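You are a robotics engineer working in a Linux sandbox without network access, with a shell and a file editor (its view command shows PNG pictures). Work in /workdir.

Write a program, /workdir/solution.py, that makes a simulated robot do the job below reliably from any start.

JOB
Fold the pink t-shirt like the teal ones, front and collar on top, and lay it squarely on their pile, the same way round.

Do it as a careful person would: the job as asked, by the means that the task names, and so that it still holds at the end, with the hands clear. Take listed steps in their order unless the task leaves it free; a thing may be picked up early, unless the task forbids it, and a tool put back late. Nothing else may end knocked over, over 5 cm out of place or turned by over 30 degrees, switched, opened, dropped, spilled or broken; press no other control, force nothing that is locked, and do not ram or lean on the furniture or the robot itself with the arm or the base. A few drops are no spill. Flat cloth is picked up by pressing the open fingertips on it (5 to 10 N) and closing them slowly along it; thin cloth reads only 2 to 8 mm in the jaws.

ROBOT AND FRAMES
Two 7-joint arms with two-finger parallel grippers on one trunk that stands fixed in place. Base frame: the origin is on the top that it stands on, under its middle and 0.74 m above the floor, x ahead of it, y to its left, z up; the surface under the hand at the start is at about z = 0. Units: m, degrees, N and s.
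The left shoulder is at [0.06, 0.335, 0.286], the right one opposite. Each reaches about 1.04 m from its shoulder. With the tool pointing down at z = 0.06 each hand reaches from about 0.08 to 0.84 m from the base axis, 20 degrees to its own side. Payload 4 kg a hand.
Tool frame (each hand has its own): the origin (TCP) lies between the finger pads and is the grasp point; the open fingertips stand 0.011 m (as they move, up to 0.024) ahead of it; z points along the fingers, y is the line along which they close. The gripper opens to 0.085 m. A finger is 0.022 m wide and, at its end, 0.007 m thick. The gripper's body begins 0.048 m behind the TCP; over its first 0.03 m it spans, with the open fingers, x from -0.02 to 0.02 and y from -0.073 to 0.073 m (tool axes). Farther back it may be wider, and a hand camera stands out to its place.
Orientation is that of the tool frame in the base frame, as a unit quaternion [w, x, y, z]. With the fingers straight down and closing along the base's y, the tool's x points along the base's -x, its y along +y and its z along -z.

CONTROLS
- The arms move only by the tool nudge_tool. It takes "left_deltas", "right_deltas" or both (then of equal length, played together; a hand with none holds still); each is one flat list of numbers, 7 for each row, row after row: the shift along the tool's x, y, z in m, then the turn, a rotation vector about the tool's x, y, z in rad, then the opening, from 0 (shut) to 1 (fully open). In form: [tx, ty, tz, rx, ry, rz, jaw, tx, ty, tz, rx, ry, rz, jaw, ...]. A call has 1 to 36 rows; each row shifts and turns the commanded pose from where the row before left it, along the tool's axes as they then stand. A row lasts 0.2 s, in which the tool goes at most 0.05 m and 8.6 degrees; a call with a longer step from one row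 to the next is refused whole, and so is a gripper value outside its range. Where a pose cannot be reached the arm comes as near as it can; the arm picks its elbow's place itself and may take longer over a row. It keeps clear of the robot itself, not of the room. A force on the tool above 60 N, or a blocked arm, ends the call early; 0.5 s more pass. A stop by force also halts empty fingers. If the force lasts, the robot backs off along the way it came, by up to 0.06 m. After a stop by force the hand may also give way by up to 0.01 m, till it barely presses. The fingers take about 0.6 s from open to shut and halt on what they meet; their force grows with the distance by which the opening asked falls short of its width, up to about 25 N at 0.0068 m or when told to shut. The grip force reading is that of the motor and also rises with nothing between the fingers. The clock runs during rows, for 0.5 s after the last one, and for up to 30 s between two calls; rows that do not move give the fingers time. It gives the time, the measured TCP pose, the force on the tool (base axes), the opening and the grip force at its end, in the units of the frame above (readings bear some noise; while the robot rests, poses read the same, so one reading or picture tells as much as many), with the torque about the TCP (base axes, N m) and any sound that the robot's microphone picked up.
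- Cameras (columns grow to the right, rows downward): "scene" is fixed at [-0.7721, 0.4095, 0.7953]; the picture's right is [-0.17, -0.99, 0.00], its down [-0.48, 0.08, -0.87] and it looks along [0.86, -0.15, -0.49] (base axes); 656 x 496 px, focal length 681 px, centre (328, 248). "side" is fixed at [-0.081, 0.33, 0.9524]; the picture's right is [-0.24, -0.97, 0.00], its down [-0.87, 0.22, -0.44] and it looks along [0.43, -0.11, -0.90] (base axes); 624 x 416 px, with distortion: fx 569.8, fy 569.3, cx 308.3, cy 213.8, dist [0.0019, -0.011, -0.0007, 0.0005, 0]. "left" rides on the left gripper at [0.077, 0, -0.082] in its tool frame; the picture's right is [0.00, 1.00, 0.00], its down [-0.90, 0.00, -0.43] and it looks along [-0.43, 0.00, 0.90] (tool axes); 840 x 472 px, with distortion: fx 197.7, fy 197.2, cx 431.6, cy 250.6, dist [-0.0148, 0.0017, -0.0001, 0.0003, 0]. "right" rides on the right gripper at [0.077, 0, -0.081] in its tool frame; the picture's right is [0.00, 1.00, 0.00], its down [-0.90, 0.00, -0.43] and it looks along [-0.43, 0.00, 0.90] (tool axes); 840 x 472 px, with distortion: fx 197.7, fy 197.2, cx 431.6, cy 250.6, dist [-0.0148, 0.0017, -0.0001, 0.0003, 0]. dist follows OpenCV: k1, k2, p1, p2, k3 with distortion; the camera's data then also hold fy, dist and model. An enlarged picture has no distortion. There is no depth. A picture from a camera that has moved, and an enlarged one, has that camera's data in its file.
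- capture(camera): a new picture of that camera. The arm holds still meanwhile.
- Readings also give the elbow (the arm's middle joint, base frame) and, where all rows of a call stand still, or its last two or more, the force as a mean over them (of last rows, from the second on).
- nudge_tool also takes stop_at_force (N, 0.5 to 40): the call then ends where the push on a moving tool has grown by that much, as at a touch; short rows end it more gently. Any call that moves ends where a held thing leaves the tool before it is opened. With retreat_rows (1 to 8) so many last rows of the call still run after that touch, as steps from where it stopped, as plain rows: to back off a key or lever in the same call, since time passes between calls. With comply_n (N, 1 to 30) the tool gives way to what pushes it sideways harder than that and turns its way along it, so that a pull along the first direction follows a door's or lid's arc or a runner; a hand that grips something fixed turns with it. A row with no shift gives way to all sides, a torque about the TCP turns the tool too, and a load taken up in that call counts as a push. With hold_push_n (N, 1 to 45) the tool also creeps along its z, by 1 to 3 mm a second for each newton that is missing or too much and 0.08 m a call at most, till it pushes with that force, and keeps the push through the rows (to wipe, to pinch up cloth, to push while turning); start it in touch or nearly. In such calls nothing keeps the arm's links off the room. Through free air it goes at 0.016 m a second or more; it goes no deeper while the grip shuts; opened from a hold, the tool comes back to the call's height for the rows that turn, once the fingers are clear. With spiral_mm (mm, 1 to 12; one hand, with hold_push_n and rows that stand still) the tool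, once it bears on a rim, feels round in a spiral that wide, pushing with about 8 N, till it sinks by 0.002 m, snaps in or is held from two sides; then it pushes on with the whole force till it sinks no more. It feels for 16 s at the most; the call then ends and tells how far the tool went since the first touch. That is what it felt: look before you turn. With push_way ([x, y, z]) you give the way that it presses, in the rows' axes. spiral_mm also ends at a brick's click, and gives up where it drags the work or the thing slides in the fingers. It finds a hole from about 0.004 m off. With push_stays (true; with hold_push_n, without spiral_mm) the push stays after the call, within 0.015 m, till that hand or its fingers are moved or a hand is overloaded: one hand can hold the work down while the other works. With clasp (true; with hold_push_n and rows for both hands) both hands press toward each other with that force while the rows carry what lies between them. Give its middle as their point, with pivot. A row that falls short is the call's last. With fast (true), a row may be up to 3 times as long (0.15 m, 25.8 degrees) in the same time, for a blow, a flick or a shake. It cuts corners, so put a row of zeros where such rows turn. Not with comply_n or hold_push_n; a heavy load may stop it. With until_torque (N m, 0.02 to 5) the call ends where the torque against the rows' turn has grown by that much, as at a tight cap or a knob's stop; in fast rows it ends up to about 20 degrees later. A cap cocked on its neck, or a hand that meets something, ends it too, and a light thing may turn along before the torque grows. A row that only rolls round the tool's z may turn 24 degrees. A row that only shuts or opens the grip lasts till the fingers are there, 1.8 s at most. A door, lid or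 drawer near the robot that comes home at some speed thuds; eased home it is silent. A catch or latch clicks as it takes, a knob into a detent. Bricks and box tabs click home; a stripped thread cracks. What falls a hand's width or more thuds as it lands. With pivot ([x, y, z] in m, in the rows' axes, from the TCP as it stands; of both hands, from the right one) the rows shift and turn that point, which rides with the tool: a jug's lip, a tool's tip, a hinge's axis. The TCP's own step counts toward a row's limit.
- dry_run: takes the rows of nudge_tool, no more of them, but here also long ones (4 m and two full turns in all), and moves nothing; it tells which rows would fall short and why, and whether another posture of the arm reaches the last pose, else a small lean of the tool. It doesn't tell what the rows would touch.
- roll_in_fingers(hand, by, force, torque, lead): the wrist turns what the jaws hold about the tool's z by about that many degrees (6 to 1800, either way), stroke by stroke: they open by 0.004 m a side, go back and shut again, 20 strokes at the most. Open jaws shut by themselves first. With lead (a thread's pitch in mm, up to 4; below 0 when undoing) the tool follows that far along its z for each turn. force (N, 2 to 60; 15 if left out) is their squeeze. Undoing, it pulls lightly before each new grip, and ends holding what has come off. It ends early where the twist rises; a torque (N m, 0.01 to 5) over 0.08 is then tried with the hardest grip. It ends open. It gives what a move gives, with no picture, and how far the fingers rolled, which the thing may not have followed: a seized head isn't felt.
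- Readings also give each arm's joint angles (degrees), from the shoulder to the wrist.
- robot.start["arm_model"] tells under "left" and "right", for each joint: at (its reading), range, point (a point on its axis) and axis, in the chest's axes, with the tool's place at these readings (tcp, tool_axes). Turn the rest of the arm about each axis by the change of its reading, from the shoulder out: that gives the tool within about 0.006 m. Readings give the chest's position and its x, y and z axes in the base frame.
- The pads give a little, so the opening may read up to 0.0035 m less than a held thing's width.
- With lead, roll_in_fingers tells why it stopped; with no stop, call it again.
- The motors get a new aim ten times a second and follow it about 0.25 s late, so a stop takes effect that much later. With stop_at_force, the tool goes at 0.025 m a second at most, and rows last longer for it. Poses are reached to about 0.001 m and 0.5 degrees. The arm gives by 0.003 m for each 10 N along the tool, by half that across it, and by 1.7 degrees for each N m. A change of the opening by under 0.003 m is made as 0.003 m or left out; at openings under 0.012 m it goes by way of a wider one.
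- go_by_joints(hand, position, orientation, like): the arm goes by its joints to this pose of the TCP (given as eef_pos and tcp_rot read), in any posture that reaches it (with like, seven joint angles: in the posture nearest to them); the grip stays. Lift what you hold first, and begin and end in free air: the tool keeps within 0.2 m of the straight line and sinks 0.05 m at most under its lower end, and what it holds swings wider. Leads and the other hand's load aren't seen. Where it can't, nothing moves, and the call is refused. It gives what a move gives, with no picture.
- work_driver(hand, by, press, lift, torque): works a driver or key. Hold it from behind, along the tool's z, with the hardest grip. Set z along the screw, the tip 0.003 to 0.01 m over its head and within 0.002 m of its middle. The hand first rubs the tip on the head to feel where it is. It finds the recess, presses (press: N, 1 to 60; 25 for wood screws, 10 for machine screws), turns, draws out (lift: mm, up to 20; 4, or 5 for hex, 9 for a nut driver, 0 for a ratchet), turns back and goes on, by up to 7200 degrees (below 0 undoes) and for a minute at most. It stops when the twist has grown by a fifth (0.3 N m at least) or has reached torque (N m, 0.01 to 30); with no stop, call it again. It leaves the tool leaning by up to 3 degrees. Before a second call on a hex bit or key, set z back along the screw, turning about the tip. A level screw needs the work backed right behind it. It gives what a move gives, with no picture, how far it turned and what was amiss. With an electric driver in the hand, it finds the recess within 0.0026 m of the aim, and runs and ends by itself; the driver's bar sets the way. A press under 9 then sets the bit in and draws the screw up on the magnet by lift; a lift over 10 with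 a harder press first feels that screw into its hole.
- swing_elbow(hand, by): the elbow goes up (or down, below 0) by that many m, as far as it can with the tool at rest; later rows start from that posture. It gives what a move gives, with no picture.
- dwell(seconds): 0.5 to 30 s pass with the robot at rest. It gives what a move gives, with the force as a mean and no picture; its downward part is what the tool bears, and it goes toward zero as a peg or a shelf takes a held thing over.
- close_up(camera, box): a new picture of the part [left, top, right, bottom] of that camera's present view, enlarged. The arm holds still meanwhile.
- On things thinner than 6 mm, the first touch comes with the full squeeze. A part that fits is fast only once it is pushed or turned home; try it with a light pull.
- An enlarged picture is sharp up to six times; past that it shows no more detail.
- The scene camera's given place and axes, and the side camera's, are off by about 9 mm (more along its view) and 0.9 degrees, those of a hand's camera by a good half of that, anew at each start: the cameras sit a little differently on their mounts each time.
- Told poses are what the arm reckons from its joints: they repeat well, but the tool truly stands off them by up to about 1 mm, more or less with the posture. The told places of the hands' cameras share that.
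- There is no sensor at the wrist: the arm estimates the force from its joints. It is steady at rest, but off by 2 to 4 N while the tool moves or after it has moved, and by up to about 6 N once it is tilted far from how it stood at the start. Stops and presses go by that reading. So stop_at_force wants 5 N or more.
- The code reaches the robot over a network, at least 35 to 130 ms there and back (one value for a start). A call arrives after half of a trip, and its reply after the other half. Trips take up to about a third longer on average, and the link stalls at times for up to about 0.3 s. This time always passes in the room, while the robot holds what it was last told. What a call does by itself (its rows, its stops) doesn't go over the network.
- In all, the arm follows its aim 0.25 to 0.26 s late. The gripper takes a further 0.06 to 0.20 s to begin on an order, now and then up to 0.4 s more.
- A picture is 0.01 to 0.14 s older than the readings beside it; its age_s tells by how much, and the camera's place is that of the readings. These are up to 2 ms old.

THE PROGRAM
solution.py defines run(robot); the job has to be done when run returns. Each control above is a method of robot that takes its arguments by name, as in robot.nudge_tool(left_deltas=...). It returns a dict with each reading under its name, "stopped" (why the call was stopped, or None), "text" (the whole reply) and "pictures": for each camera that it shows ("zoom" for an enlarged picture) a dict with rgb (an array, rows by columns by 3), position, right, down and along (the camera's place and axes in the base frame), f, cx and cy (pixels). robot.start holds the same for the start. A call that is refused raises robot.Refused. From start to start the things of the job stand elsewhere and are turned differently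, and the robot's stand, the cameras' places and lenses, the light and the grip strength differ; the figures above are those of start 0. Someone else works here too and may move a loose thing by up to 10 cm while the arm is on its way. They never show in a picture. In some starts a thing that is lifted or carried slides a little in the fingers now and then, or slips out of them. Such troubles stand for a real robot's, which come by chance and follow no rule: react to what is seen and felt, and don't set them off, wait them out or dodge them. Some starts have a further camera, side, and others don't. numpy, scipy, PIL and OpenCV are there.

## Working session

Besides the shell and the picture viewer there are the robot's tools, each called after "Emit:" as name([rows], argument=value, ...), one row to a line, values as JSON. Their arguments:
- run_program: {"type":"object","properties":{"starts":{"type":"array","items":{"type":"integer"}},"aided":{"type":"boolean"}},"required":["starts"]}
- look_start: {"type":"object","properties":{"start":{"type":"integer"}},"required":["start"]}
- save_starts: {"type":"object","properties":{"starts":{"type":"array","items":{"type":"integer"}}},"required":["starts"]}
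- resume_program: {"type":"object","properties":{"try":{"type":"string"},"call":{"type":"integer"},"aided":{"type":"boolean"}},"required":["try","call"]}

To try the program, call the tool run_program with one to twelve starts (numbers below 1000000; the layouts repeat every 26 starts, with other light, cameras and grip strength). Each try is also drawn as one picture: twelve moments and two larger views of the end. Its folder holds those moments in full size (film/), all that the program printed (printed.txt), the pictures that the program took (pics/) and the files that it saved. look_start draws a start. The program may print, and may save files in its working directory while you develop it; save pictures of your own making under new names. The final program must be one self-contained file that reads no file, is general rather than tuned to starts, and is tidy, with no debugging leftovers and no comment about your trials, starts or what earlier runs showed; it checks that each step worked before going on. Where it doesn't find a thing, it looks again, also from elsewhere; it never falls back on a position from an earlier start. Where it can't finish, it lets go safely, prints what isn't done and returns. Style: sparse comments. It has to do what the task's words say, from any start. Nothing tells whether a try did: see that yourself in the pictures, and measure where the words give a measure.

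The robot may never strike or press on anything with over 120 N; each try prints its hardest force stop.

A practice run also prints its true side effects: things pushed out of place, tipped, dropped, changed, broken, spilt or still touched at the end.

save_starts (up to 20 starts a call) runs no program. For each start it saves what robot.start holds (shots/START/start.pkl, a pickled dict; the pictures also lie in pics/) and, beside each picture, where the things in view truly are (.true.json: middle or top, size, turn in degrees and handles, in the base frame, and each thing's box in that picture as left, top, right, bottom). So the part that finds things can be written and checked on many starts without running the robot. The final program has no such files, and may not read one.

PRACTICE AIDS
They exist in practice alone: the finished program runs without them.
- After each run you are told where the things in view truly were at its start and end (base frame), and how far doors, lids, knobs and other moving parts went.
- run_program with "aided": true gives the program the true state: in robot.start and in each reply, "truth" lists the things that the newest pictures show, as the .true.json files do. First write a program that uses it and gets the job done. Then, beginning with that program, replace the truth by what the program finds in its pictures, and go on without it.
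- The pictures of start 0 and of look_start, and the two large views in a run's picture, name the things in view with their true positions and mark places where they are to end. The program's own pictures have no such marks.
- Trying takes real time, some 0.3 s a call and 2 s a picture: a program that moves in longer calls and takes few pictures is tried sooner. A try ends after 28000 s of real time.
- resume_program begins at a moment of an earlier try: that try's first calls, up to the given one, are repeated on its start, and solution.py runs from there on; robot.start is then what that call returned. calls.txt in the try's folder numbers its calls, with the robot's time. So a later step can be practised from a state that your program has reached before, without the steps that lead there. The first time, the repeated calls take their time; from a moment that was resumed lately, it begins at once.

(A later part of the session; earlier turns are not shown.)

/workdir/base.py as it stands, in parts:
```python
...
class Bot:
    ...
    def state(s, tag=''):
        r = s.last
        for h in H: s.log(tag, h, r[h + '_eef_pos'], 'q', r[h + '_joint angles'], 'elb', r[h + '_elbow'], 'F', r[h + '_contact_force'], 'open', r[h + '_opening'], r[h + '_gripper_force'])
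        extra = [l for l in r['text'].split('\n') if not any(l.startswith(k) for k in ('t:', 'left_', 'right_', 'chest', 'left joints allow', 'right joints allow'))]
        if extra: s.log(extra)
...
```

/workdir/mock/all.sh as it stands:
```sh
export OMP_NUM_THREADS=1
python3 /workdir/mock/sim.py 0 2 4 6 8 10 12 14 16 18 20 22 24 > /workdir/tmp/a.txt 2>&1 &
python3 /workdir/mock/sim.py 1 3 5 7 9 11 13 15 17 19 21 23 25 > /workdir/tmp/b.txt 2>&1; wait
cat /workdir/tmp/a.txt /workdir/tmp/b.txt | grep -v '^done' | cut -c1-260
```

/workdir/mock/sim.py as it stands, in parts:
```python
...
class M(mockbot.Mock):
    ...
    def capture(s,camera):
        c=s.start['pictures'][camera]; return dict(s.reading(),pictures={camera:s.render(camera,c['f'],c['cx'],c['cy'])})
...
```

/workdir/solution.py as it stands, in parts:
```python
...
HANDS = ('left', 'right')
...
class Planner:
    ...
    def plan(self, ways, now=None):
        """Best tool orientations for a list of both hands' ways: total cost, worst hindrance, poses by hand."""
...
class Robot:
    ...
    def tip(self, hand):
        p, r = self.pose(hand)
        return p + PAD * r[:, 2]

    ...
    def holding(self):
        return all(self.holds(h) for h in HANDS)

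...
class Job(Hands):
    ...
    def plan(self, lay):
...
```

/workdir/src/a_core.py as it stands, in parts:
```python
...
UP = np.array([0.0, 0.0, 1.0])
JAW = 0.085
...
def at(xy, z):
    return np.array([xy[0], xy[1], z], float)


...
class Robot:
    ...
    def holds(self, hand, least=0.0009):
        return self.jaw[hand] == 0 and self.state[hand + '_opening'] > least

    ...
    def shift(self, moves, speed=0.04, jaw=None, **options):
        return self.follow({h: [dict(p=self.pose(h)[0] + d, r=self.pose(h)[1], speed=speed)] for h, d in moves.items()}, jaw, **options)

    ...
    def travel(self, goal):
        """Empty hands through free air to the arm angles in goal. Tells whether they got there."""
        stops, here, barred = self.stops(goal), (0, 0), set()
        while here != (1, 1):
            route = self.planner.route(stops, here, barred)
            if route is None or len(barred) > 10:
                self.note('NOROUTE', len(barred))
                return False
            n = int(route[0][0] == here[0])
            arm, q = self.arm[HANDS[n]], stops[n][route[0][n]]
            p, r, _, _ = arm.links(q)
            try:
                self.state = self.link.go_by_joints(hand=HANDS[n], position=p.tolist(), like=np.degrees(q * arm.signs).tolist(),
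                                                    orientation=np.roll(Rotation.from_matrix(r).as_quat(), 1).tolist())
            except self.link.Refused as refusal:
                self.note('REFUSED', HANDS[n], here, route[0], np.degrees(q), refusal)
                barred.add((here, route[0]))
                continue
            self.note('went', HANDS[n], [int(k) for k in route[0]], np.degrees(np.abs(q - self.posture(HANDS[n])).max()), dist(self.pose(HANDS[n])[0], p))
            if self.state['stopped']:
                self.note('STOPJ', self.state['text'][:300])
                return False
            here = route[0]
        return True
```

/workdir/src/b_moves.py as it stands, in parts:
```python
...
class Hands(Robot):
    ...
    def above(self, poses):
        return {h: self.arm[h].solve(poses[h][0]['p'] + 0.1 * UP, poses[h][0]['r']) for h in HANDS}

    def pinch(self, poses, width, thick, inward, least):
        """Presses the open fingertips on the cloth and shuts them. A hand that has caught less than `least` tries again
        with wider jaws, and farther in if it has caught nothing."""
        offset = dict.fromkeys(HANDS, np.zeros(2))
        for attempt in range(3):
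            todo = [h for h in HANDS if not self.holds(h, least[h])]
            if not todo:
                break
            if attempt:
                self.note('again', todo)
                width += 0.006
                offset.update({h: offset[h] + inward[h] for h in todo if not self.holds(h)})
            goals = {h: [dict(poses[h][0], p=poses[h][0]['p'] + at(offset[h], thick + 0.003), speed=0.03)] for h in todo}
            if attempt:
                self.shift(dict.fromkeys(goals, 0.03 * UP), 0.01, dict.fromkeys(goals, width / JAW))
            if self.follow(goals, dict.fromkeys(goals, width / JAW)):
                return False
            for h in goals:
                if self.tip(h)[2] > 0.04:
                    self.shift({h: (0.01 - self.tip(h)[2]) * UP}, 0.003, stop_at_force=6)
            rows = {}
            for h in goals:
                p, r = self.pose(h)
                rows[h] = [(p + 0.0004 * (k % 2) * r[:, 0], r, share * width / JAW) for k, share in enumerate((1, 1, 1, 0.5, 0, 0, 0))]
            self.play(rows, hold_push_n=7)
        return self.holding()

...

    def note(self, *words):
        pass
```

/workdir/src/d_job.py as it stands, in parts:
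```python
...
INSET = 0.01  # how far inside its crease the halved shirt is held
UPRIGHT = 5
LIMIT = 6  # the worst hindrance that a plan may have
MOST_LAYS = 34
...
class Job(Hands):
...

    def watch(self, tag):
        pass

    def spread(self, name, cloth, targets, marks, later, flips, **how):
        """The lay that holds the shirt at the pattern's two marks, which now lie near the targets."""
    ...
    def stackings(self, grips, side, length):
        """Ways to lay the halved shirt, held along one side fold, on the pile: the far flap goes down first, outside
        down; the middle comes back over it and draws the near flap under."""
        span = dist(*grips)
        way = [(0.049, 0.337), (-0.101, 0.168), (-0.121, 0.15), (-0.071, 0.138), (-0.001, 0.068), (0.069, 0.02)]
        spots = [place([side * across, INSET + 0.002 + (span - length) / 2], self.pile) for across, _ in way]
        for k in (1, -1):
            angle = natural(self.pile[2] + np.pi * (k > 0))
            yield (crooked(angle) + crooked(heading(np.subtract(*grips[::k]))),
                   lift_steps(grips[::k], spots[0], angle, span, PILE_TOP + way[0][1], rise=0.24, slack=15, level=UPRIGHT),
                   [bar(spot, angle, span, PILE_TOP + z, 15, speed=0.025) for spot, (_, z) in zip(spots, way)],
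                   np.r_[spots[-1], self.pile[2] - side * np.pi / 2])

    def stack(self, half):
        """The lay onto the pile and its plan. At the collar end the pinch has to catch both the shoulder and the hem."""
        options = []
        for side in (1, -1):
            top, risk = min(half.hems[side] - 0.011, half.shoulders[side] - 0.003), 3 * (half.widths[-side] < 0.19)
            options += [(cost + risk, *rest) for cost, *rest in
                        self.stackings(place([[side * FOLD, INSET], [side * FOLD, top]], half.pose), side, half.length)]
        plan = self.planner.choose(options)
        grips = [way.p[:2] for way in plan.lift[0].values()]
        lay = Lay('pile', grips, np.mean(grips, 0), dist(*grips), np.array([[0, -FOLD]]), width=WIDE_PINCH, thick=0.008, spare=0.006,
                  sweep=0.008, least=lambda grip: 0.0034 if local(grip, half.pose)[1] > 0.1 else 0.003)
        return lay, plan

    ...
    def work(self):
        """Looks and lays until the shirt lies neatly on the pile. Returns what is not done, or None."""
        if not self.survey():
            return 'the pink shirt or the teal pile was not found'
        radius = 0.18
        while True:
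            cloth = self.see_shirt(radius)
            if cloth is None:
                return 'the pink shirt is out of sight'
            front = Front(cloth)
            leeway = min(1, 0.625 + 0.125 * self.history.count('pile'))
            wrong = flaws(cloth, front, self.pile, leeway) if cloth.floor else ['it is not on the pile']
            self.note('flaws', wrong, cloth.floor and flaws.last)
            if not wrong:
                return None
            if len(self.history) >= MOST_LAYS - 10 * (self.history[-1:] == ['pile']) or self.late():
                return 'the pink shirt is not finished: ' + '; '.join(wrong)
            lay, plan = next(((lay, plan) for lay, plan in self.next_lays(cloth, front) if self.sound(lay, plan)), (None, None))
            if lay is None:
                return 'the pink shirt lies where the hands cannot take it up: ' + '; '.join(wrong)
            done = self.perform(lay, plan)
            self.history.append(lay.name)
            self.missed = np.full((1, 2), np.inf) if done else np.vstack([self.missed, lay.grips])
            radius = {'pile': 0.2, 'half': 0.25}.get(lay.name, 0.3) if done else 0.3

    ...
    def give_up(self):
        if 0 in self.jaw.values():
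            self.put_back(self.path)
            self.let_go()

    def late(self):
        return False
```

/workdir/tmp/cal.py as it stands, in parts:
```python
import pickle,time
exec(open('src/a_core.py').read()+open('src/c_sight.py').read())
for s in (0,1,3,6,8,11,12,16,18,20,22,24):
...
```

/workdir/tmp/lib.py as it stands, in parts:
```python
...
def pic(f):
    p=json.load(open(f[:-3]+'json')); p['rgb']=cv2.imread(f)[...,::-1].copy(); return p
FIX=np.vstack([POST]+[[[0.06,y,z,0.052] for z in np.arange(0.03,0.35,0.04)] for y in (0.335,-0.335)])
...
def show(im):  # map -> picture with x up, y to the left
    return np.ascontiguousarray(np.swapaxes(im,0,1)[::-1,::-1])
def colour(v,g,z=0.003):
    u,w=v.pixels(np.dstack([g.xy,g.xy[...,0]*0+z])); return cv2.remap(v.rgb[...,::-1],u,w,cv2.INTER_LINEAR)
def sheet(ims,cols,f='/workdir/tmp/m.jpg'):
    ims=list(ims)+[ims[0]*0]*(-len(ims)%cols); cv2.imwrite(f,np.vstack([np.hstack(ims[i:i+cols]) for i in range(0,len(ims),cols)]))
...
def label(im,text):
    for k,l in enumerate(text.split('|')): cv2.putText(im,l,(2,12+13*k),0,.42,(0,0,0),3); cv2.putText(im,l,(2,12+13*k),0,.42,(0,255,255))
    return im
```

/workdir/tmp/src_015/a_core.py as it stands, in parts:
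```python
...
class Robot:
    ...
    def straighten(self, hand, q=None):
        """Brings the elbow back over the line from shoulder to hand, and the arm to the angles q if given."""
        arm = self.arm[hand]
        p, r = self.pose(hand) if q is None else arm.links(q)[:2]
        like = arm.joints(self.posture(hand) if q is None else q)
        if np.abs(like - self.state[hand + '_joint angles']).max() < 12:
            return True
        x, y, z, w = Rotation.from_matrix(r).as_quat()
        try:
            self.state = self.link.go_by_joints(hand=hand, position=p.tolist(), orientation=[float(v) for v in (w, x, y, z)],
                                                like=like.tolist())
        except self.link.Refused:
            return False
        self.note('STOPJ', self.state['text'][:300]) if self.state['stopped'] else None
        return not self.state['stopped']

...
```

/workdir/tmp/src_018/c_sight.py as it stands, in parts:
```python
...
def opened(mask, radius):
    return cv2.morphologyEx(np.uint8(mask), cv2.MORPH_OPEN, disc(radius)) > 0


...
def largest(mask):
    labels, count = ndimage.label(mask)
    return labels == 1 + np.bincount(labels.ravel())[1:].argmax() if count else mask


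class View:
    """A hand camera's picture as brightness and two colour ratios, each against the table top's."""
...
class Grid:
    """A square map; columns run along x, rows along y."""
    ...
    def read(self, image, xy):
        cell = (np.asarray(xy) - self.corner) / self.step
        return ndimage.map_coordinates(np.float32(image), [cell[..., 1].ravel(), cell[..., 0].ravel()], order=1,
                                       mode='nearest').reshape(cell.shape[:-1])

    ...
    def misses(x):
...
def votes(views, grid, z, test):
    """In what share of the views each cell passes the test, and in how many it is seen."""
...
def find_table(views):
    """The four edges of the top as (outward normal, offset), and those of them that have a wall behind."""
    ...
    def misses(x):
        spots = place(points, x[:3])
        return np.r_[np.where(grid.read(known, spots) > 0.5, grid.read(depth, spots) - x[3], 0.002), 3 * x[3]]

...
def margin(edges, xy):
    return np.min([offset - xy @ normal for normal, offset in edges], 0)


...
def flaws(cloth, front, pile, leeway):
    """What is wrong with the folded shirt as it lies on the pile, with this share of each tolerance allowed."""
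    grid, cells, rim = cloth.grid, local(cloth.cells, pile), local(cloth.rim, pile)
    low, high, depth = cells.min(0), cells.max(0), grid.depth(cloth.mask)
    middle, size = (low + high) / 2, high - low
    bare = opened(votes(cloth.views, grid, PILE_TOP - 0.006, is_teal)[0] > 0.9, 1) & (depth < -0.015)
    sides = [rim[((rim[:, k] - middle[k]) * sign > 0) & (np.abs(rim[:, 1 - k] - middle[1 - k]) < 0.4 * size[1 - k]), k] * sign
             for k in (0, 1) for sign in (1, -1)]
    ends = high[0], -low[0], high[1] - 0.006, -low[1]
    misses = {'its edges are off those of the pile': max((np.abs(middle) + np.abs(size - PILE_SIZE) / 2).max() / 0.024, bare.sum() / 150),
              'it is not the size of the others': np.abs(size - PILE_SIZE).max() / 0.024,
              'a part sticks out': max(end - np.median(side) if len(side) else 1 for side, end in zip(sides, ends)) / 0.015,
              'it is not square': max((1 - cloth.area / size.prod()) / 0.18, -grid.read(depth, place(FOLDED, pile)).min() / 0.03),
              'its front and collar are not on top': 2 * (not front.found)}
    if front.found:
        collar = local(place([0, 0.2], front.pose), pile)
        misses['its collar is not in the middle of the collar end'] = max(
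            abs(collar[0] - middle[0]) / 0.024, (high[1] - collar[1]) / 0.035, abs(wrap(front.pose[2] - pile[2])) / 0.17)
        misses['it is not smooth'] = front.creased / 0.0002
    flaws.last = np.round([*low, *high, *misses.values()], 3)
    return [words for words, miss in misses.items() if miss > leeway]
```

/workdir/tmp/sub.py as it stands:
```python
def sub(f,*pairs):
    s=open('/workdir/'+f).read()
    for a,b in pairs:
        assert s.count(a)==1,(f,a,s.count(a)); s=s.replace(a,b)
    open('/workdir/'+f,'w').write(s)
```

```bash
cd /workdir; grep -h "^done" runs/01[3-8]_start*/printed.txt | sed -e 's/\[.*//' | sort | uniq -c; python3 - <<'EOF'
exec(open('/workdir/tmp/sub.py').read())
import re
sub('src/a_core.py', ("except self.link.Refused as refusal:", "except self.link.Refused:"))
sub('src/b_moves.py',
 ("""            if attempt:
                self.note('again', todo)
                width += 0.006
                offset.update({h: offset[h] + inward[h] for h in todo if not self.holds(h)})
            goals = {h: [dict(poses[h][0], p=poses[h][0]['p'] + at(offset[h], thick + 0.003), speed=0.03)] for h in todo}
            if attempt:
                self.shift(dict.fromkeys(goals, 0.03 * UP), 0.01, dict.fromkeys(goals, width / JAW))
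""","""            if attempt:
                width += 0.006
                offset.update({h: offset[h] + inward[h] for h in todo if not self.holds(h)})
                self.shift(dict.fromkeys(todo, 0.03 * UP), 0.01, dict.fromkeys(todo, width / JAW))
            goals = {h: [dict(poses[h][0], p=poses[h][0]['p'] + at(offset[h], thick + 0.003), speed=0.03)] for h in todo}
"""),
 ("""
    def note(self, *words):
        pass
""",""))
sub('src/c_sight.py', ("    flaws.last = np.round([*low, *high, *misses.values()], 3)\n",""))
sub('src/d_job.py',
 ("""    def watch(self, tag):
        pass

""",""),
 ("""
    def late(self):
        return False
""",""),
 (" or self.late()",""),
 ("UPRIGHT = 5\n",""),("level=UPRIGHT","level=5"),
 ("0.0034 if local","0.004 if local"))
for f in ('a_core','b_moves','d_job'):
    s=open(f'src/{f}.py').read(); s=re.sub(r'^ *self\.(note|watch)\(.*\n','',s,flags=re.M); open(f'src/{f}.py','w').write(s)
EOF
cat > src/e_run.py <<'EOF'


def run(robot):
    job = Job(robot)
    try:
        undone = job.work()
    except Exception as error:
        undone = f'the work on the pink shirt was broken off ({error!r})'
        job.give_up()
    print(f'Not done: {undone}.' if undone else 'The pink shirt lies folded on the teal pile.')
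EOF
cat src/[a-e]_*.py > final.py; python3 -m py_compile final.py; grep -n "note\|watch\|late(" final.py; python3 -m pyflakes final.py 2>&1 | head; awk 'length>140' final.py | wc -l; diff <(cat tmp/src_018/[a-d]_*.py) <(cat src/[a-d]_*.py) | grep -v "self.note" | head -120
```

```text
      1 done 1689
      1 done 1694
      1 done 1739
      1 done 1832
      1 done 1837
      1 done 1848
      1 done 1881
      1 done 1936
      1 done 1966
      1 done 1998
      1 done 2024
      1 done 2042
      1 done 2096
      1 done 2151
      1 done 2230
      1 done 2481
      1 done 2586
      1 done 2616
      1 done 2860
     30 done None 
     10 done the pink shirt is not finished: it is not on the pile 
      1 done the pink shirt is not finished: it is not the size of the others 
      1 done the pink shirt is not finished: its edges are off those of the pile; a part sticks out 
      3 done the pink shirt is not finished: its edges are off those of the pile; it is not the size of the others; it is not square 
      1 done the pink shirt is not finished: its edges are off those of the pile; it is not the size of the others; it is not square; its collar is not in the middle of the collar end; it is not smooth 
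707:        cloth = cv2.dilate(np.uint8(is_pink(light, red, blue) | is_teal(light, red, blue)), disc(4)) > 0
713:    rim = grid.xy[off & (cv2.dilate(np.uint8(solid), disc(1)) > 0)]
python3.13: No module named pyflakes
8
178,179c178,180
< # A place for the fingertips: the jaws close along `jaws`, give or take `slack` degrees; `level` keeps both tips at one height.
< Way = namedtuple('Way', 'p jaws slack level speed', defaults=(False, 0.04))
---
> # A place for the fingertips. The jaws close along `jaws`, give or take `slack` degrees.
> # A `level` above 0 keeps both tips at one height and tells how much an upright hand is worth.
> Way = namedtuple('Way', 'p jaws slack level speed', defaults=(0, 0.04))
237c238
<         p = way.p - PAD * r[..., 2] + np.outer(0.011 * np.abs(np.sin(tilt)) * way.level, UP)
---
>         p = way.p - PAD * r[..., 2] + np.outer(0.011 * np.abs(np.sin(tilt)) * bool(way.level), UP)
241c242
<         cost = cost + (tilt / 0.6) ** 2 * (1.0 if way.level else 0.25) + (side / 0.6) ** 2 * 0.4
---
>         cost = cost + (tilt / 0.6) ** 2 * (way.level or 0.25) + (side / 0.6) ** 2 * 0.4
366d366
369d368
392d390
400,401c398
<             except self.link.Refused as refusal:
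---
>             except self.link.Refused:
404d400
406d401
427c422
< def lift_steps(grips, centre, angle, span, height, floors=(0, 0), rise=0.12, slack=45, first=0):
---
> def lift_steps(grips, centre, angle, span, height, floors=(0, 0), rise=0.12, slack=45, first=0, level=1):
430c425
<     steps = [bar(c0, a0, s0, 0, first, level=True), bar(c0, a0, s0, rise + max(floors), min(slack, 30))]
---
>     steps = [bar(c0, a0, s0, 0, first, level=level), bar(c0, a0, s0, rise + max(floors), min(slack, 30))]
480d474
482a477
>                 self.shift(dict.fromkeys(todo, 0.03 * UP), 0.01, dict.fromkeys(todo, width / JAW))
484,485d478
<             if attempt:
<                 self.shift(dict.fromkeys(goals, 0.03 * UP), 0.01, dict.fromkeys(goals, width / JAW))
522d514
535,537d526
<     def note(self, *words):
<         pass
< 
1016d1004
<     flaws.last = np.round([*low, *high, *misses.values()], 3)
1129d1116
1162d1148
1233d1218
1235d1219
1240d1223
1243d1225
1245d1226
1248,1249d1228
<             self.watch(lay.name + 'hang')
1257d1235
1260d1237
1265,1267d1241
<     def watch(self, tag):
<         pass
< 
1369c1343
<                    lift_steps(grips[::k], spots[0], angle, span, PILE_TOP + way[0][1], rise=0.24, slack=15),
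---
>                    lift_steps(grips[::k], spots[0], angle, span, PILE_TOP + way[0][1], rise=0.24, slack=15, level=5),
1383c1357
<                   sweep=0.008, least=lambda grip: 0.0034 if local(grip, half.pose)[1] > 0.1 else 0.003)
---
>                   sweep=0.008, least=lambda grip: 0.004 if local(grip, half.pose)[1] > 0.1 else 0.003)
1389d1362
1405d1377
1424d1395
1427c1398
<             if len(self.history) >= MOST_LAYS - 10 * (self.history[-1:] == ['pile']) or self.late():
---
>             if len(self.history) >= MOST_LAYS - 10 * (self.history[-1:] == ['pile']):
1438d1408
1445,1447d1414
< 
<     def late(self):
<         return False
```

```bash
cd /workdir; cat > x_exp.py <<'EOF'


import os, time, json

class Exp(Job):
    def __init__(s, robot, P):
        super().__init__(robot); s.t0 = time.time(); s.f = open('log.txt', 'w'); s.P = P; s.tag = 'first'; s.count = 0
    def note(s, *a):
        st = s.state
        print(f"[{st['t']:.0f}|{time.time() - s.t0:.0f}]", *[np.round(x, 3).tolist() if isinstance(x, (np.ndarray, float)) else x for x in a],
              '| o', [round(float(st[h + '_opening']) * 1000, 1) for h in HANDS], 'tip', [s.tip(h).round(3).tolist() for h in HANDS],
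              'F', [np.round(st[h + '_contact_force']).astype(int).tolist() for h in HANDS], 'q3', [st[h + '_joint angles'][2] for h in HANDS], st.get('stopped'), file=s.f, flush=True)
    def settle(s, views):
        views = super().settle(views); s.count += 1
        for v in views: v.jpg = cv2.imencode('.jpg', v.rgb[..., ::-1], [cv2.IMWRITE_JPEG_QUALITY, 95])[1]
        import pickle
        pickle.dump(dict(views=[dict(hand=v.hand, jpg=v.jpg, told=v.told, k=v.k, lens=v.lens, clear=np.packbits(v.clear), error=s.errors[v.hand]) for v in views],
                         edges=s.edges, pile=s.pile, spot=s.spot, t=s.state['t']), open(f'k{s.count:02d}_{s.tag}.pkl', 'wb'))
        return views
    def play(s, rows, **o):
        r = super().play(rows, **o)
        if r: s.note('SHORT' if 'fell short' in r else 'STOP', r[:80])
        elif 'hold_push_n' in o: s.note('squeezed', list(rows))
        return r
    def travel(s, goal):
        r = super().travel(goal)
        if not r: s.note('NOROUTE')
        return r
    def pinch(s, *a):
        r = super().pinch(*a); s.note('pinched' if r else 'missed'); return r
    def stretch(s, most):
        r = super().stretch(most); s.note('stretched', r)
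        if s.tag in s.P['watch']:
            for c in ('scene', 'side', 'left'):
                if c in s.link.start['pictures']: cv2.imwrite(f'w{s.count:02d}_{s.tag}hang_{c}.jpg', s.link.capture(camera=c)['pictures'][c]['rgb'][..., ::-1])
        return r
    def put_back(s, p): s.note('back'); return super().put_back(p)
    def let_go(s, *a): s.note('laid', s.holding()); return super().let_go(*a)
    def sound(s, lay, plan): s.note('option', lay.name, plan and plan.worst); return super().sound(lay, plan)
    def perform(s, lay, plan):
        if time.time() - s.t0 > s.P['late'] or (s.history and os.path.exists('/workdir/tmp/smoke')): raise TimeoutError
        s.tag = lay.name; s.note(lay.name, 'plan', plan.cost, plan.worst, plan.end, lay.grips, lay.span); return super().perform(lay, plan)
    def measure_pile(s):
        tag, s.tag = s.tag, 'pilelook'; r = super().measure_pile(); s.note('pile', s.pile, r); s.tag = tag if s.history else 'start'; return r

def E(**k): return dict(dict(late=5000, redo=0, watch=('pile',)), **k)
VARIANTS = {}
_flaws = flaws
def flaws(cloth, front, pile, leeway):
    w = _flaws(cloth, front, pile, leeway); w += ['forced'] * int(bool(JOB[0].P['redo']) and JOB[0].history.count('pile') == 1)
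    JOB[0].note('flaws', w); return w
JOB = []

def run(robot):
    n = int(os.getcwd().split('start')[-1]); s = Exp(robot, VARIANTS.get(n, E())); JOB[:] = [s]
    try: r = s.work()
    except TimeoutError: r = 'late'
    s.note('result', r); print('done', r, s.history, round(time.time() - s.t0))
EOF
cat src/[a-d]_*.py x_exp.py > solution.py; bash mock/all.sh
```

```text
0 robot 188 real 14 ends:22/2.9 hem:20/0.0 half:15/0.6 pile:7/2.0 (result None |)
2 robot 170 real 14 ends:9/0.0 hem:10/0.1 half:7/0.0 pile:9/0.0 (result None |)
4 robot 171 real 15 ends:9/0.0 hem:9/0.1 half:8/0.0 pile:8/0.0 (result None |)
6 robot 172 real 18 ends:21/0.8 hem:33/1.0 half:14/0.3 pile:11/1.4 (result None |)
8 robot 184 real 21 ends:22/3.3 hem:38/0.2 half:12/0.0 pile:8/1.1 (result None |)
10 robot 190 real 19 ends:14/0.1 hem:26/0.1 half:10/0.0 pile:8/0.0 (result None |)
12 robot 171 real 17 ends:16/0.5 hem:9/0.0 half:7/0.0 pile:9/0.2 (result None |)
14 robot 181 real 18 ends:11/0.0 hem:19/0.1 half:8/0.1 pile:11/0.5 (result None |)
16 robot 181 real 19 ends:14/0.8 hem:21/0.7 half:6/0.0 pile:7/0.0 (result None |)
18 robot 169 real 20 ends:20/2.1 hem:23/0.0 half:11/0.2 pile:9/0.7 (result None |)
20 robot 187 real 23 ends:18/0.3 hem:26/0.0 half:9/0.0 pile:7/0.0 (result None |)
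22 robot 172 real 17 ends:17/0.0 hem:32/0.0 half:14/0.2 pile:6/0.4 (result None |)
24 robot 178 real 18 ends:9/0.0 hem:16/0.1 half:6/0.0 pile:7/0.0 (result None |)
1 robot 176 real 14 ends:11/0.0 hem:27/1.1 half:11/0.1 pile:10/0.1 (result None |)
3 robot 175 real 14 ends:19/0.1 hem:30/0.2 half:13/0.0 pile:7/0.0 (result None |)
5 robot 181 real 16 ends:9/0.0 hem:12/0.1 half:7/0.0 pile:10/0.1 (result None |)
7 robot 177 real 17 ends:10/0.0 hem:11/1.7 half:6/0.0 pile:10/0.6 (result None |)
9 robot 170 real 18 ends:20/0.0 hem:33/0.1 half:11/0.3 pile:7/0.4 (result None |)
11 robot 180 real 14 ends:21/0.1 hem:43/0.0 half:8/0.0 pile:6/0.0 (result None |)
13 robot 179 real 17 ends:9/0.0 hem:12/0.1 half:7/0.0 pile:9/0.2 (result None |)
15 robot 175 real 19 ends:20/0.0 hem:37/0.0 half:11/0.1 pile:5/0.0 (result None |)
17 robot 169 real 18 ends:9/0.0 hem:12/0.1 half:8/0.0 pile:6/0.4 (result None |)
19 robot 175 real 17 ends:10/0.1 hem:13/0.1 half:6/0.0 pile:7/0.0 (result None |)
21 robot 173 real 16 ends:9/0.0 hem:10/0.1 half:7/0.0 pile:6/0.5 (result None |)
23 robot 168 real 17 ends:9/0.0 hem:11/0.1 half:6/0.0 pile:7/0.0 (result None |)
25 robot 182 real 21 ends:16/0.8 hem:14/0.1 half:8/0.0 pile:11/0.2 (result None |)
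```

```bash
cd /workdir; cp final.py solution.py; cp final.py tmp/final_019.py
```

```text
(no output)
```

Emit:
run_program(starts=[208,209,210,211,212,213,214,215,216,217,218,219])

```text
start 208: the program ran to its end; ended at 659 s after 196 calls; force stops 0; side effects: none; picture: runs/019_start208/film.png
truly, at the start (base frame, m): pink t-shirt middle [0.183, 0.16, 0.028], its own corners (two of the hem, then the upper outer ends) [[0.125, 0.19, 0.002], [0.136, 0.099, 0.002], [0.161, 0.066, 0.001], [0.156, 0.249, 0.001]], the middle of its top edge [0.277, 0.121, 0.002], 21% lying open; folded teal t-shirt middle [0.248, -0.147, 0.031], turned -65.0 degrees; folded teal t-shirt middle [0.255, -0.141, 0.01], turned -67.0 degrees
truly, at the end (base frame, m): pink t-shirt middle [0.243, -0.149, 0.055], its own corners (two of the hem, then the upper outer ends) [[0.328, -0.102, 0.043], [0.338, -0.127, 0.05], [0.254, -0.095, 0.053], [0.267, -0.162, 0.042]], the middle of its top edge [0.335, -0.093, 0.05], 27% lying open; folded teal t-shirt middle [0.248, -0.147, 0.031], turned -65.0 degrees; folded teal t-shirt middle [0.255, -0.141, 0.01], turned -67.0 degrees
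truly, parts that move: pink mailer right inner wall turns from 90 (shut) to 0 (open) degrees: 0 at the start, 0 to 0 on the way, 0 at the end; pink mailer right front ear turns from 90 (shut) to 0 (open) degrees: -0 at the start, -0 to -0 on the way, -0 at the end; pink mailer right wall top turns from 90 (shut) to 0 (open) degrees: 0 at the start, 0 to 0 on the way, 0 at the end; pink mailer right outer wall turns from 90 (shut) to 0 (open) degrees: -0 at the start, -0 to -0 on the way, -0 at the end; pink mailer right back ear turns from 90 (shut) to 0 (open) degrees: 0 at the start, 0 to 0 on the way, 0 at the end
The pink shirt lies folded on the teal pile.

start 209: the program ran to its end; ended at 213 s after 66 calls; force stops 0; side effects: none; picture: runs/019_start209/film.png
truly, at the start (base frame, m): pink t-shirt middle [0.205, -0.03, 0.028], its own corners (two of the hem, then the upper outer ends) [[0.27, -0.031, 0.002], [0.221, 0.046, 0.002], [0.184, 0.065, 0.001], [0.268, -0.098, 0.001]], the middle of its top edge [0.103, -0.034, 0.002], 20% lying open
truly, at the end (base frame, m): pink t-shirt middle [0.297, 0.3, 0.055], its own corners (two of the hem, then the upper outer ends) [[0.192, 0.262, 0.043], [0.208, 0.304, 0.043], [0.27, 0.273, 0.043], [0.267, 0.337, 0.06]], the middle of its top edge [0.186, 0.296, 0.044], 28% lying open; folded teal t-shirt middle [0.295, 0.294, 0.031], turned 89.0 degrees; folded teal t-shirt middle [0.285, 0.292, 0.01], turned 87.0 degrees
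The pink shirt lies folded on the teal pile.

start 210: the program ran to its end; ended at 515 s after 158 calls; force stops 0; side effects: none; picture: runs/019_start210/film.png
truly, at the start (base frame, m): pink t-shirt middle [0.282, -0.033, 0.028], its own corners (two of the hem, then the upper outer ends) [[0.346, -0.049, 0.002], [0.314, 0.038, 0.002], [0.283, 0.064, 0.001], [0.329, -0.114, 0.001]], the middle of its top edge [0.181, -0.015, 0.002], 20% lying open; folded teal t-shirt middle [0.284, 0.344, 0.031], turned 84.0 degrees; folded teal t-shirt middle [0.274, 0.347, 0.01], turned 82.0 degrees
truly, at the end (base frame, m): pink t-shirt middle [0.292, 0.344, 0.056], its own corners (two of the hem, then the upper outer ends) [[0.193, 0.338, 0.043], [0.19, 0.378, 0.045], [0.266, 0.299, 0.056], [0.278, 0.368, 0.042]], the middle of its top edge [0.183, 0.348, 0.049], 27% lying open; folded teal t-shirt middle [0.284, 0.345, 0.031], turned 86.0 degrees; folded teal t-shirt middle [0.274, 0.345, 0.01], turned 83.0 degrees
truly, parts that move: pink mailer right inner wall turns from 90 (shut) to 0 (open) degrees: 0 at the start, 0 to 0 on the way, 0 at the end
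The pink shirt lies folded on the teal pile.

start 211: the program ran to its end; ended at 297 s after 91 calls; force stops 0; side effects: none; picture: runs/019_start211/film.png
truly, at the start (base frame, m): pink t-shirt middle [0.222, -0.273, 0.028], its own corners (two of the hem, then the upper outer ends) [[0.275, -0.312, 0.002], [0.278, -0.22, 0.002], [0.258, -0.184, 0.001], [0.235, -0.366, 0.001]], the middle of its top edge [0.135, -0.22, 0.002], 20% lying open; folded teal t-shirt middle [0.282, 0.097, 0.031], turned 87.0 degrees; folded teal t-shirt middle [0.272, 0.096, 0.01], turned 85.0 degrees
truly, at the end (base frame, m): pink t-shirt middle [0.29, 0.101, 0.058], its own corners (two of the hem, then the upper outer ends) [[0.21, 0.103, 0.043], [0.199, 0.109, 0.043], [0.262, 0.061, 0.064], [0.266, 0.128, 0.043]], the middle of its top edge [0.172, 0.104, 0.043], 26% lying open; folded teal t-shirt middle [0.281, 0.1, 0.031], turned 88.0 degrees; folded teal t-shirt middle [0.271, 0.099, 0.01], turned 86.0 degrees
The pink shirt lies folded on the teal pile.

start 212: the program ran to its end; ended at 195 s after 66 calls; force stops 0; side effects: none; picture: runs/019_start212/film.png
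truly, at the start (base frame, m): pink t-shirt middle [0.297, -0.022, 0.028], its own corners (two of the hem, then the upper outer ends) [[0.36, -0.039, 0.002], [0.331, 0.048, 0.002], [0.3, 0.074, 0.001], [0.342, -0.104, 0.001]], the middle of its top edge [0.197, -0.002, 0.002], 20% lying open; folded teal t-shirt middle [0.331, 0.36, 0.031], turned 65.0 degrees; folded teal t-shirt middle [0.322, 0.355, 0.01], turned 62.0 degrees
truly, at the end (base frame, m): pink t-shirt middle [0.337, 0.357, 0.053], its own corners (two of the hem, then the upper outer ends) [[0.242, 0.396, 0.043], [0.272, 0.439, 0.047], [0.315, 0.331, 0.054], [0.334, 0.395, 0.042]], the middle of its top edge [0.239, 0.408, 0.051], 28% lying open; folded teal t-shirt middle [0.331, 0.36, 0.031], turned 65.0 degrees; folded teal t-shirt middle [0.322, 0.355, 0.01], turned 62.0 degrees
The pink shirt lies folded on the teal pile.

start 213: the program ran to its end; ended at 223 s after 65 calls; force stops 0; side effects: none; picture: runs/019_start213/film.png
truly, at the start (base frame, m): pink t-shirt middle [0.259, -0.121, 0.028], its own corners (two of the hem, then the upper outer ends) [[0.324, -0.128, 0.002], [0.282, -0.047, 0.002], [0.248, -0.025, 0.001], [0.316, -0.195, 0.001]], the middle of its top edge [0.157, -0.116, 0.002], 20% lying open
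truly, at the end (base frame, m): pink t-shirt middle [0.285, 0.335, 0.054], its own corners (two of the hem, then the upper outer ends) [[0.193, 0.338, 0.043], [0.189, 0.365, 0.046], [0.258, 0.296, 0.052], [0.267, 0.364, 0.042]], the middle of its top edge [0.174, 0.334, 0.045], 28% lying open; folded teal t-shirt middle [0.277, 0.331, 0.031], turned 88.0 degrees; folded teal t-shirt middle [0.267, 0.329, 0.01], turned 86.0 degrees
The pink shirt lies folded on the teal pile.

start 214: the program ran to its end; ended at 219 s after 67 calls; force stops 0; side effects: none; picture: runs/019_start214/film.png
truly, at the start (base frame, m): pink t-shirt middle [0.249, -0.205, 0.028], its own corners (two of the hem, then the upper outer ends) [[0.307, -0.235, 0.002], [0.296, -0.144, 0.002], [0.272, -0.111, 0.001], [0.276, -0.294, 0.001]], the middle of its top edge [0.155, -0.165, 0.002], 20% lying open; folded teal t-shirt middle [0.237, 0.098, 0.031], turned 76.0 degrees; folded teal t-shirt middle [0.228, 0.098, 0.01], turned 74.0 degrees
truly, at the end (base frame, m): pink t-shirt middle [0.241, 0.096, 0.056], its own corners (two of the hem, then the upper outer ends) [[0.148, 0.123, 0.043], [0.172, 0.152, 0.044], [0.208, 0.071, 0.064], [0.23, 0.131, 0.043]], the middle of its top edge [0.125, 0.127, 0.048], 27% lying open; folded teal t-shirt middle [0.237, 0.098, 0.031], turned 76.0 degrees; folded teal t-shirt middle [0.228, 0.098, 0.01], turned 74.0 degrees
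The pink shirt lies folded on the teal pile.

start 215: the program ran to its end; ended at 211 s after 65 calls; force stops 0; side effects: none; picture: runs/019_start215/film.png
truly, at the start (base frame, m): pink t-shirt middle [0.21, -0.01, 0.028], its own corners (two of the hem, then the upper outer ends) [[0.271, -0.034, 0.002], [0.251, 0.056, 0.002], [0.224, 0.086, 0.001], [0.246, -0.096, 0.001]], the middle of its top edge [0.113, 0.02, 0.002], 20% lying open
truly, at the end (base frame, m): pink t-shirt middle [0.289, 0.408, 0.054], its own corners (two of the hem, then the upper outer ends) [[0.189, 0.369, 0.043], [0.194, 0.414, 0.043], [0.271, 0.386, 0.042], [0.266, 0.43, 0.061]], the middle of its top edge [0.181, 0.389, 0.047], 28% lying open; folded teal t-shirt middle [0.283, 0.405, 0.031], turned 96.0 degrees; folded teal t-shirt middle [0.271, 0.396, 0.01], turned 94.0 degrees
The pink shirt lies folded on the teal pile.

start 216: the program ran to its end; ended at 229 s after 68 calls; force stops 0; side effects: none; picture: runs/019_start216/film.png
truly, at the start (base frame, m): pink t-shirt middle [0.205, -0.194, 0.028], its own corners (two of the hem, then the upper outer ends) [[0.27, -0.191, 0.002], [0.215, -0.117, 0.002], [0.178, -0.101, 0.001], [0.273, -0.258, 0.001]], the middle of its top edge [0.103, -0.206, 0.002], 20% lying open; folded teal t-shirt middle [0.269, 0.112, 0.031], turned 78.0 degrees; folded teal t-shirt middle [0.259, 0.113, 0.01], turned 75.0 degrees
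truly, at the end (base frame, m): pink t-shirt middle [0.279, 0.106, 0.055], its own corners (two of the hem, then the upper outer ends) [[0.204, 0.121, 0.043], [0.229, 0.177, 0.047], [0.232, 0.077, 0.051], [0.275, 0.134, 0.043]], the middle of its top edge [0.163, 0.127, 0.043], 28% lying open; folded teal t-shirt middle [0.269, 0.112, 0.031], turned 78.0 degrees; folded teal t-shirt middle [0.259, 0.113, 0.01], turned 75.0 degrees
The pink shirt lies folded on the teal pile.

start 217: the program ran to its end; ended at 1029 s after 312 calls; force stops 1, the hardest at 60 N; side effects: none; picture: runs/019_start217/film.png
truly, at the start (base frame, m): pink t-shirt middle [0.317, -0.294, 0.028], its own corners (two of the hem, then the upper outer ends) [[0.379, -0.314, 0.002], [0.354, -0.226, 0.002], [0.324, -0.197, 0.001], [0.358, -0.377, 0.001]], the middle of its top edge [0.218, -0.269, 0.002], 21% lying open; folded teal t-shirt middle [0.238, 0.083, 0.031], turned 66.0 degrees; folded teal t-shirt middle [0.229, 0.078, 0.01], turned 64.0 degrees
truly, at the end (base frame, m): pink t-shirt middle [0.427, -0.318, 0.011], its own corners (two of the hem, then the upper outer ends) [[0.415, -0.376, 0.002], [0.543, -0.287, -0.123], [0.419, -0.27, 0.001], [0.341, -0.369, 0.001]], the middle of its top edge [0.326, -0.366, 0.016], 30% lying open
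Not done: the pink shirt lies where the hands cannot take it up: it is not on the pile.

start 218: the program ran to its end; ended at 278 s after 89 calls; force stops 0; side effects: none; picture: runs/019_start218/film.png
truly, at the start (base frame, m): pink t-shirt middle [0.281, -0.281, 0.028], its own corners (two of the hem, then the upper outer ends) [[0.332, -0.321, 0.002], [0.338, -0.229, 0.002], [0.32, -0.192, 0.001], [0.291, -0.373, 0.001]], the middle of its top edge [0.195, -0.224, 0.002], 21% lying open
truly, at the end (base frame, m): pink t-shirt middle [0.214, 0.138, 0.056], its own corners (two of the hem, then the upper outer ends) [[0.115, 0.109, 0.043], [0.125, 0.14, 0.043], [0.209, 0.122, 0.047], [0.19, 0.178, 0.059]], the middle of its top edge [0.1, 0.129, 0.048], 27% lying open; folded teal t-shirt middle [0.207, 0.135, 0.031], turned 93.0 degrees; folded teal t-shirt middle [0.196, 0.129, 0.01], turned 90.0 degrees
truly, parts that move: pink mailer right inner wall turns from 90 (shut) to 0 (open) degrees: 0 at the start, 0 to 0 on the way, 0 at the end; pink mailer right wall top turns from 90 (shut) to 0 (open) degrees: 0 at the start, 0 to 0 on the way, 0 at the end
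The pink shirt lies folded on the teal pile.

start 219: the program ran to its end; ended at 206 s after 64 calls; force stops 0; side effects: none; picture: runs/019_start219/film.png
truly, at the start (base frame, m): pink t-shirt middle [0.177, 0.015, 0.028], its own corners (two of the hem, then the upper outer ends) [[0.184, -0.05, 0.002], [0.254, 0.008, 0.002], [0.268, 0.047, 0.001], [0.117, -0.056, 0.001]], the middle of its top edge [0.16, 0.116, 0.002], 20% lying open; folded teal t-shirt middle [0.433, 0.31, 0.031], turned 20.0 degrees; folded teal t-shirt middle [0.424, 0.313, 0.01], turned 17.0 degrees
truly, at the end (base frame, m): pink t-shirt middle [0.436, 0.304, 0.056], its own corners (two of the hem, then the upper outer ends) [[0.395, 0.391, 0.043], [0.428, 0.408, 0.043], [0.393, 0.308, 0.051], [0.46, 0.33, 0.042]], the middle of its top edge [0.396, 0.41, 0.052], 28% lying open; folded teal t-shirt middle [0.433, 0.31, 0.031], turned 20.0 degrees; folded teal t-shirt middle [0.424, 0.313, 0.01], turned 17.0 degrees
truly, parts that move: pink mailer right inner wall turns from 90 (shut) to 0 (open) degrees: 0 at the start, 0 to 0 on the way, 0 at the end; pink mailer right wall top turns from 90 (shut) to 0 (open) degrees: 0 at the start, 0 to 0 on the way, 0 at the end; pink mailer right outer wall turns from 90 (shut) to 0 (open) degrees: -0 at the start, -0 to -0 on the way, -0 at the end; pink mailer right front ear turns from 90 (shut) to 0 (open) degrees: -0 at the start, -0 to -0 on the way, -0 at the end
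The pink shirt lies folded on the teal pile.
```

```bash
cd /workdir; ls runs/019_start217 runs/019_start217/pics | head -80; cat runs/019_start217/pics/$(ls runs/019_start217/pics | grep zoom.json | head -1); cat > tmp/tale2.py <<'EOF'
# tale2.py RUN step cols starts : the states as seen in the program's own pictures
exec(open('/workdir/tmp/lib.py').read())
def states(D):
    fs=sorted(glob.glob(D+'/pics/*.png')); fs=[f for f in fs if not os.path.basename(f).startswith('000')]; out=[]; edges=None; pairs=[]
    for a,b in zip(fs[::2],fs[1::2]):
        V=[View(pic(a),'left',FIX),View(pic(b),'right',FIX)]
        if edges is None: edges=find_table(V)[0]
        out.append((os.path.basename(a)[:-4],V,edges))
    return out
if __name__=='__main__':
  ims=[]; step=float(sys.argv[2]); room=Grid((0.2,0),1.0,0.005); cols=int(sys.argv[3])
  for s in sys.argv[4:]:
    for tag,V,edges in states(f'/workdir/runs/{sys.argv[1]}_start{s}')[2:]:
        share,_=votes(V,room,0.015,is_pink); m=largest(opened((share>0.6)&(margin(edges,room.xy)>0),1))
        v0=V[0]; aim=v0.eye[:2]-v0.axes[:2,2]*v0.eye[2]/v0.axes[2,2]
        c=room.xy[m].mean(0) if m.sum()>100 else aim; g=Grid(c,0.3,step)
        v=max(V,key=lambda v:v.above(g.xy,0.004)[3].mean())
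        ims.append(label(show(colour(v,g,0.004)),f'{s} {tag}'))
    ims+=[ims[0]*0]*(-len(ims)%cols)
  sheet(ims,cols)
EOF
python3 tmp/tale2.py 019 0.0022 7 217
```

```text
runs/019_start217:
calls.txt
film
film.png
pics
printed.txt
solution.py

runs/019_start217/pics:
000_left.json
000_left.png
000_right.json
000_right.png
000_scene.json
000_scene.png
000_side.json
000_side.png
005_left.json
005_left.png
006_right.json
006_right.png
010_zoom.json
010_zoom.png
011_zoom.json
011_zoom.png
015_zoom.json
015_zoom.png
016_zoom.json
016_zoom.png
034_zoom.json
034_zoom.png
035_zoom.json
035_zoom.png
052_zoom.json
052_zoom.png
053_zoom.json
053_zoom.png
068_zoom.json
068_zoom.png
069_zoom.json
069_zoom.png
086_zoom.json
086_zoom.png
087_zoom.json
087_zoom.png
104_zoom.json
104_zoom.png
105_zoom.json
105_zoom.png
121_zoom.json
121_zoom.png
122_zoom.json
122_zoom.png
137_zoom.json
137_zoom.png
138_zoom.json
138_zoom.png
154_zoom.json
154_zoom.png
155_zoom.json
155_zoom.png
170_zoom.json
170_zoom.png
171_zoom.json
171_zoom.png
185_zoom.json
185_zoom.png
186_zoom.json
186_zoom.png
200_zoom.json
200_zoom.png
201_zoom.json
201_zoom.png
214_zoom.json
214_zoom.png
215_zoom.json
215_zoom.png
229_zoom.json
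229_zoom.png
230_zoom.json
{"position": [0.3328, 0.0443, 0.4213], "right": [-0.9849, 0.1732, -0.0011], "down": [0.1558, 0.8888, 0.431], "along": [0.0756, 0.4243, -0.9023], "f": 394.7, "cx": 317.0, "cy": 453.4, "age_s": 0.019}
```

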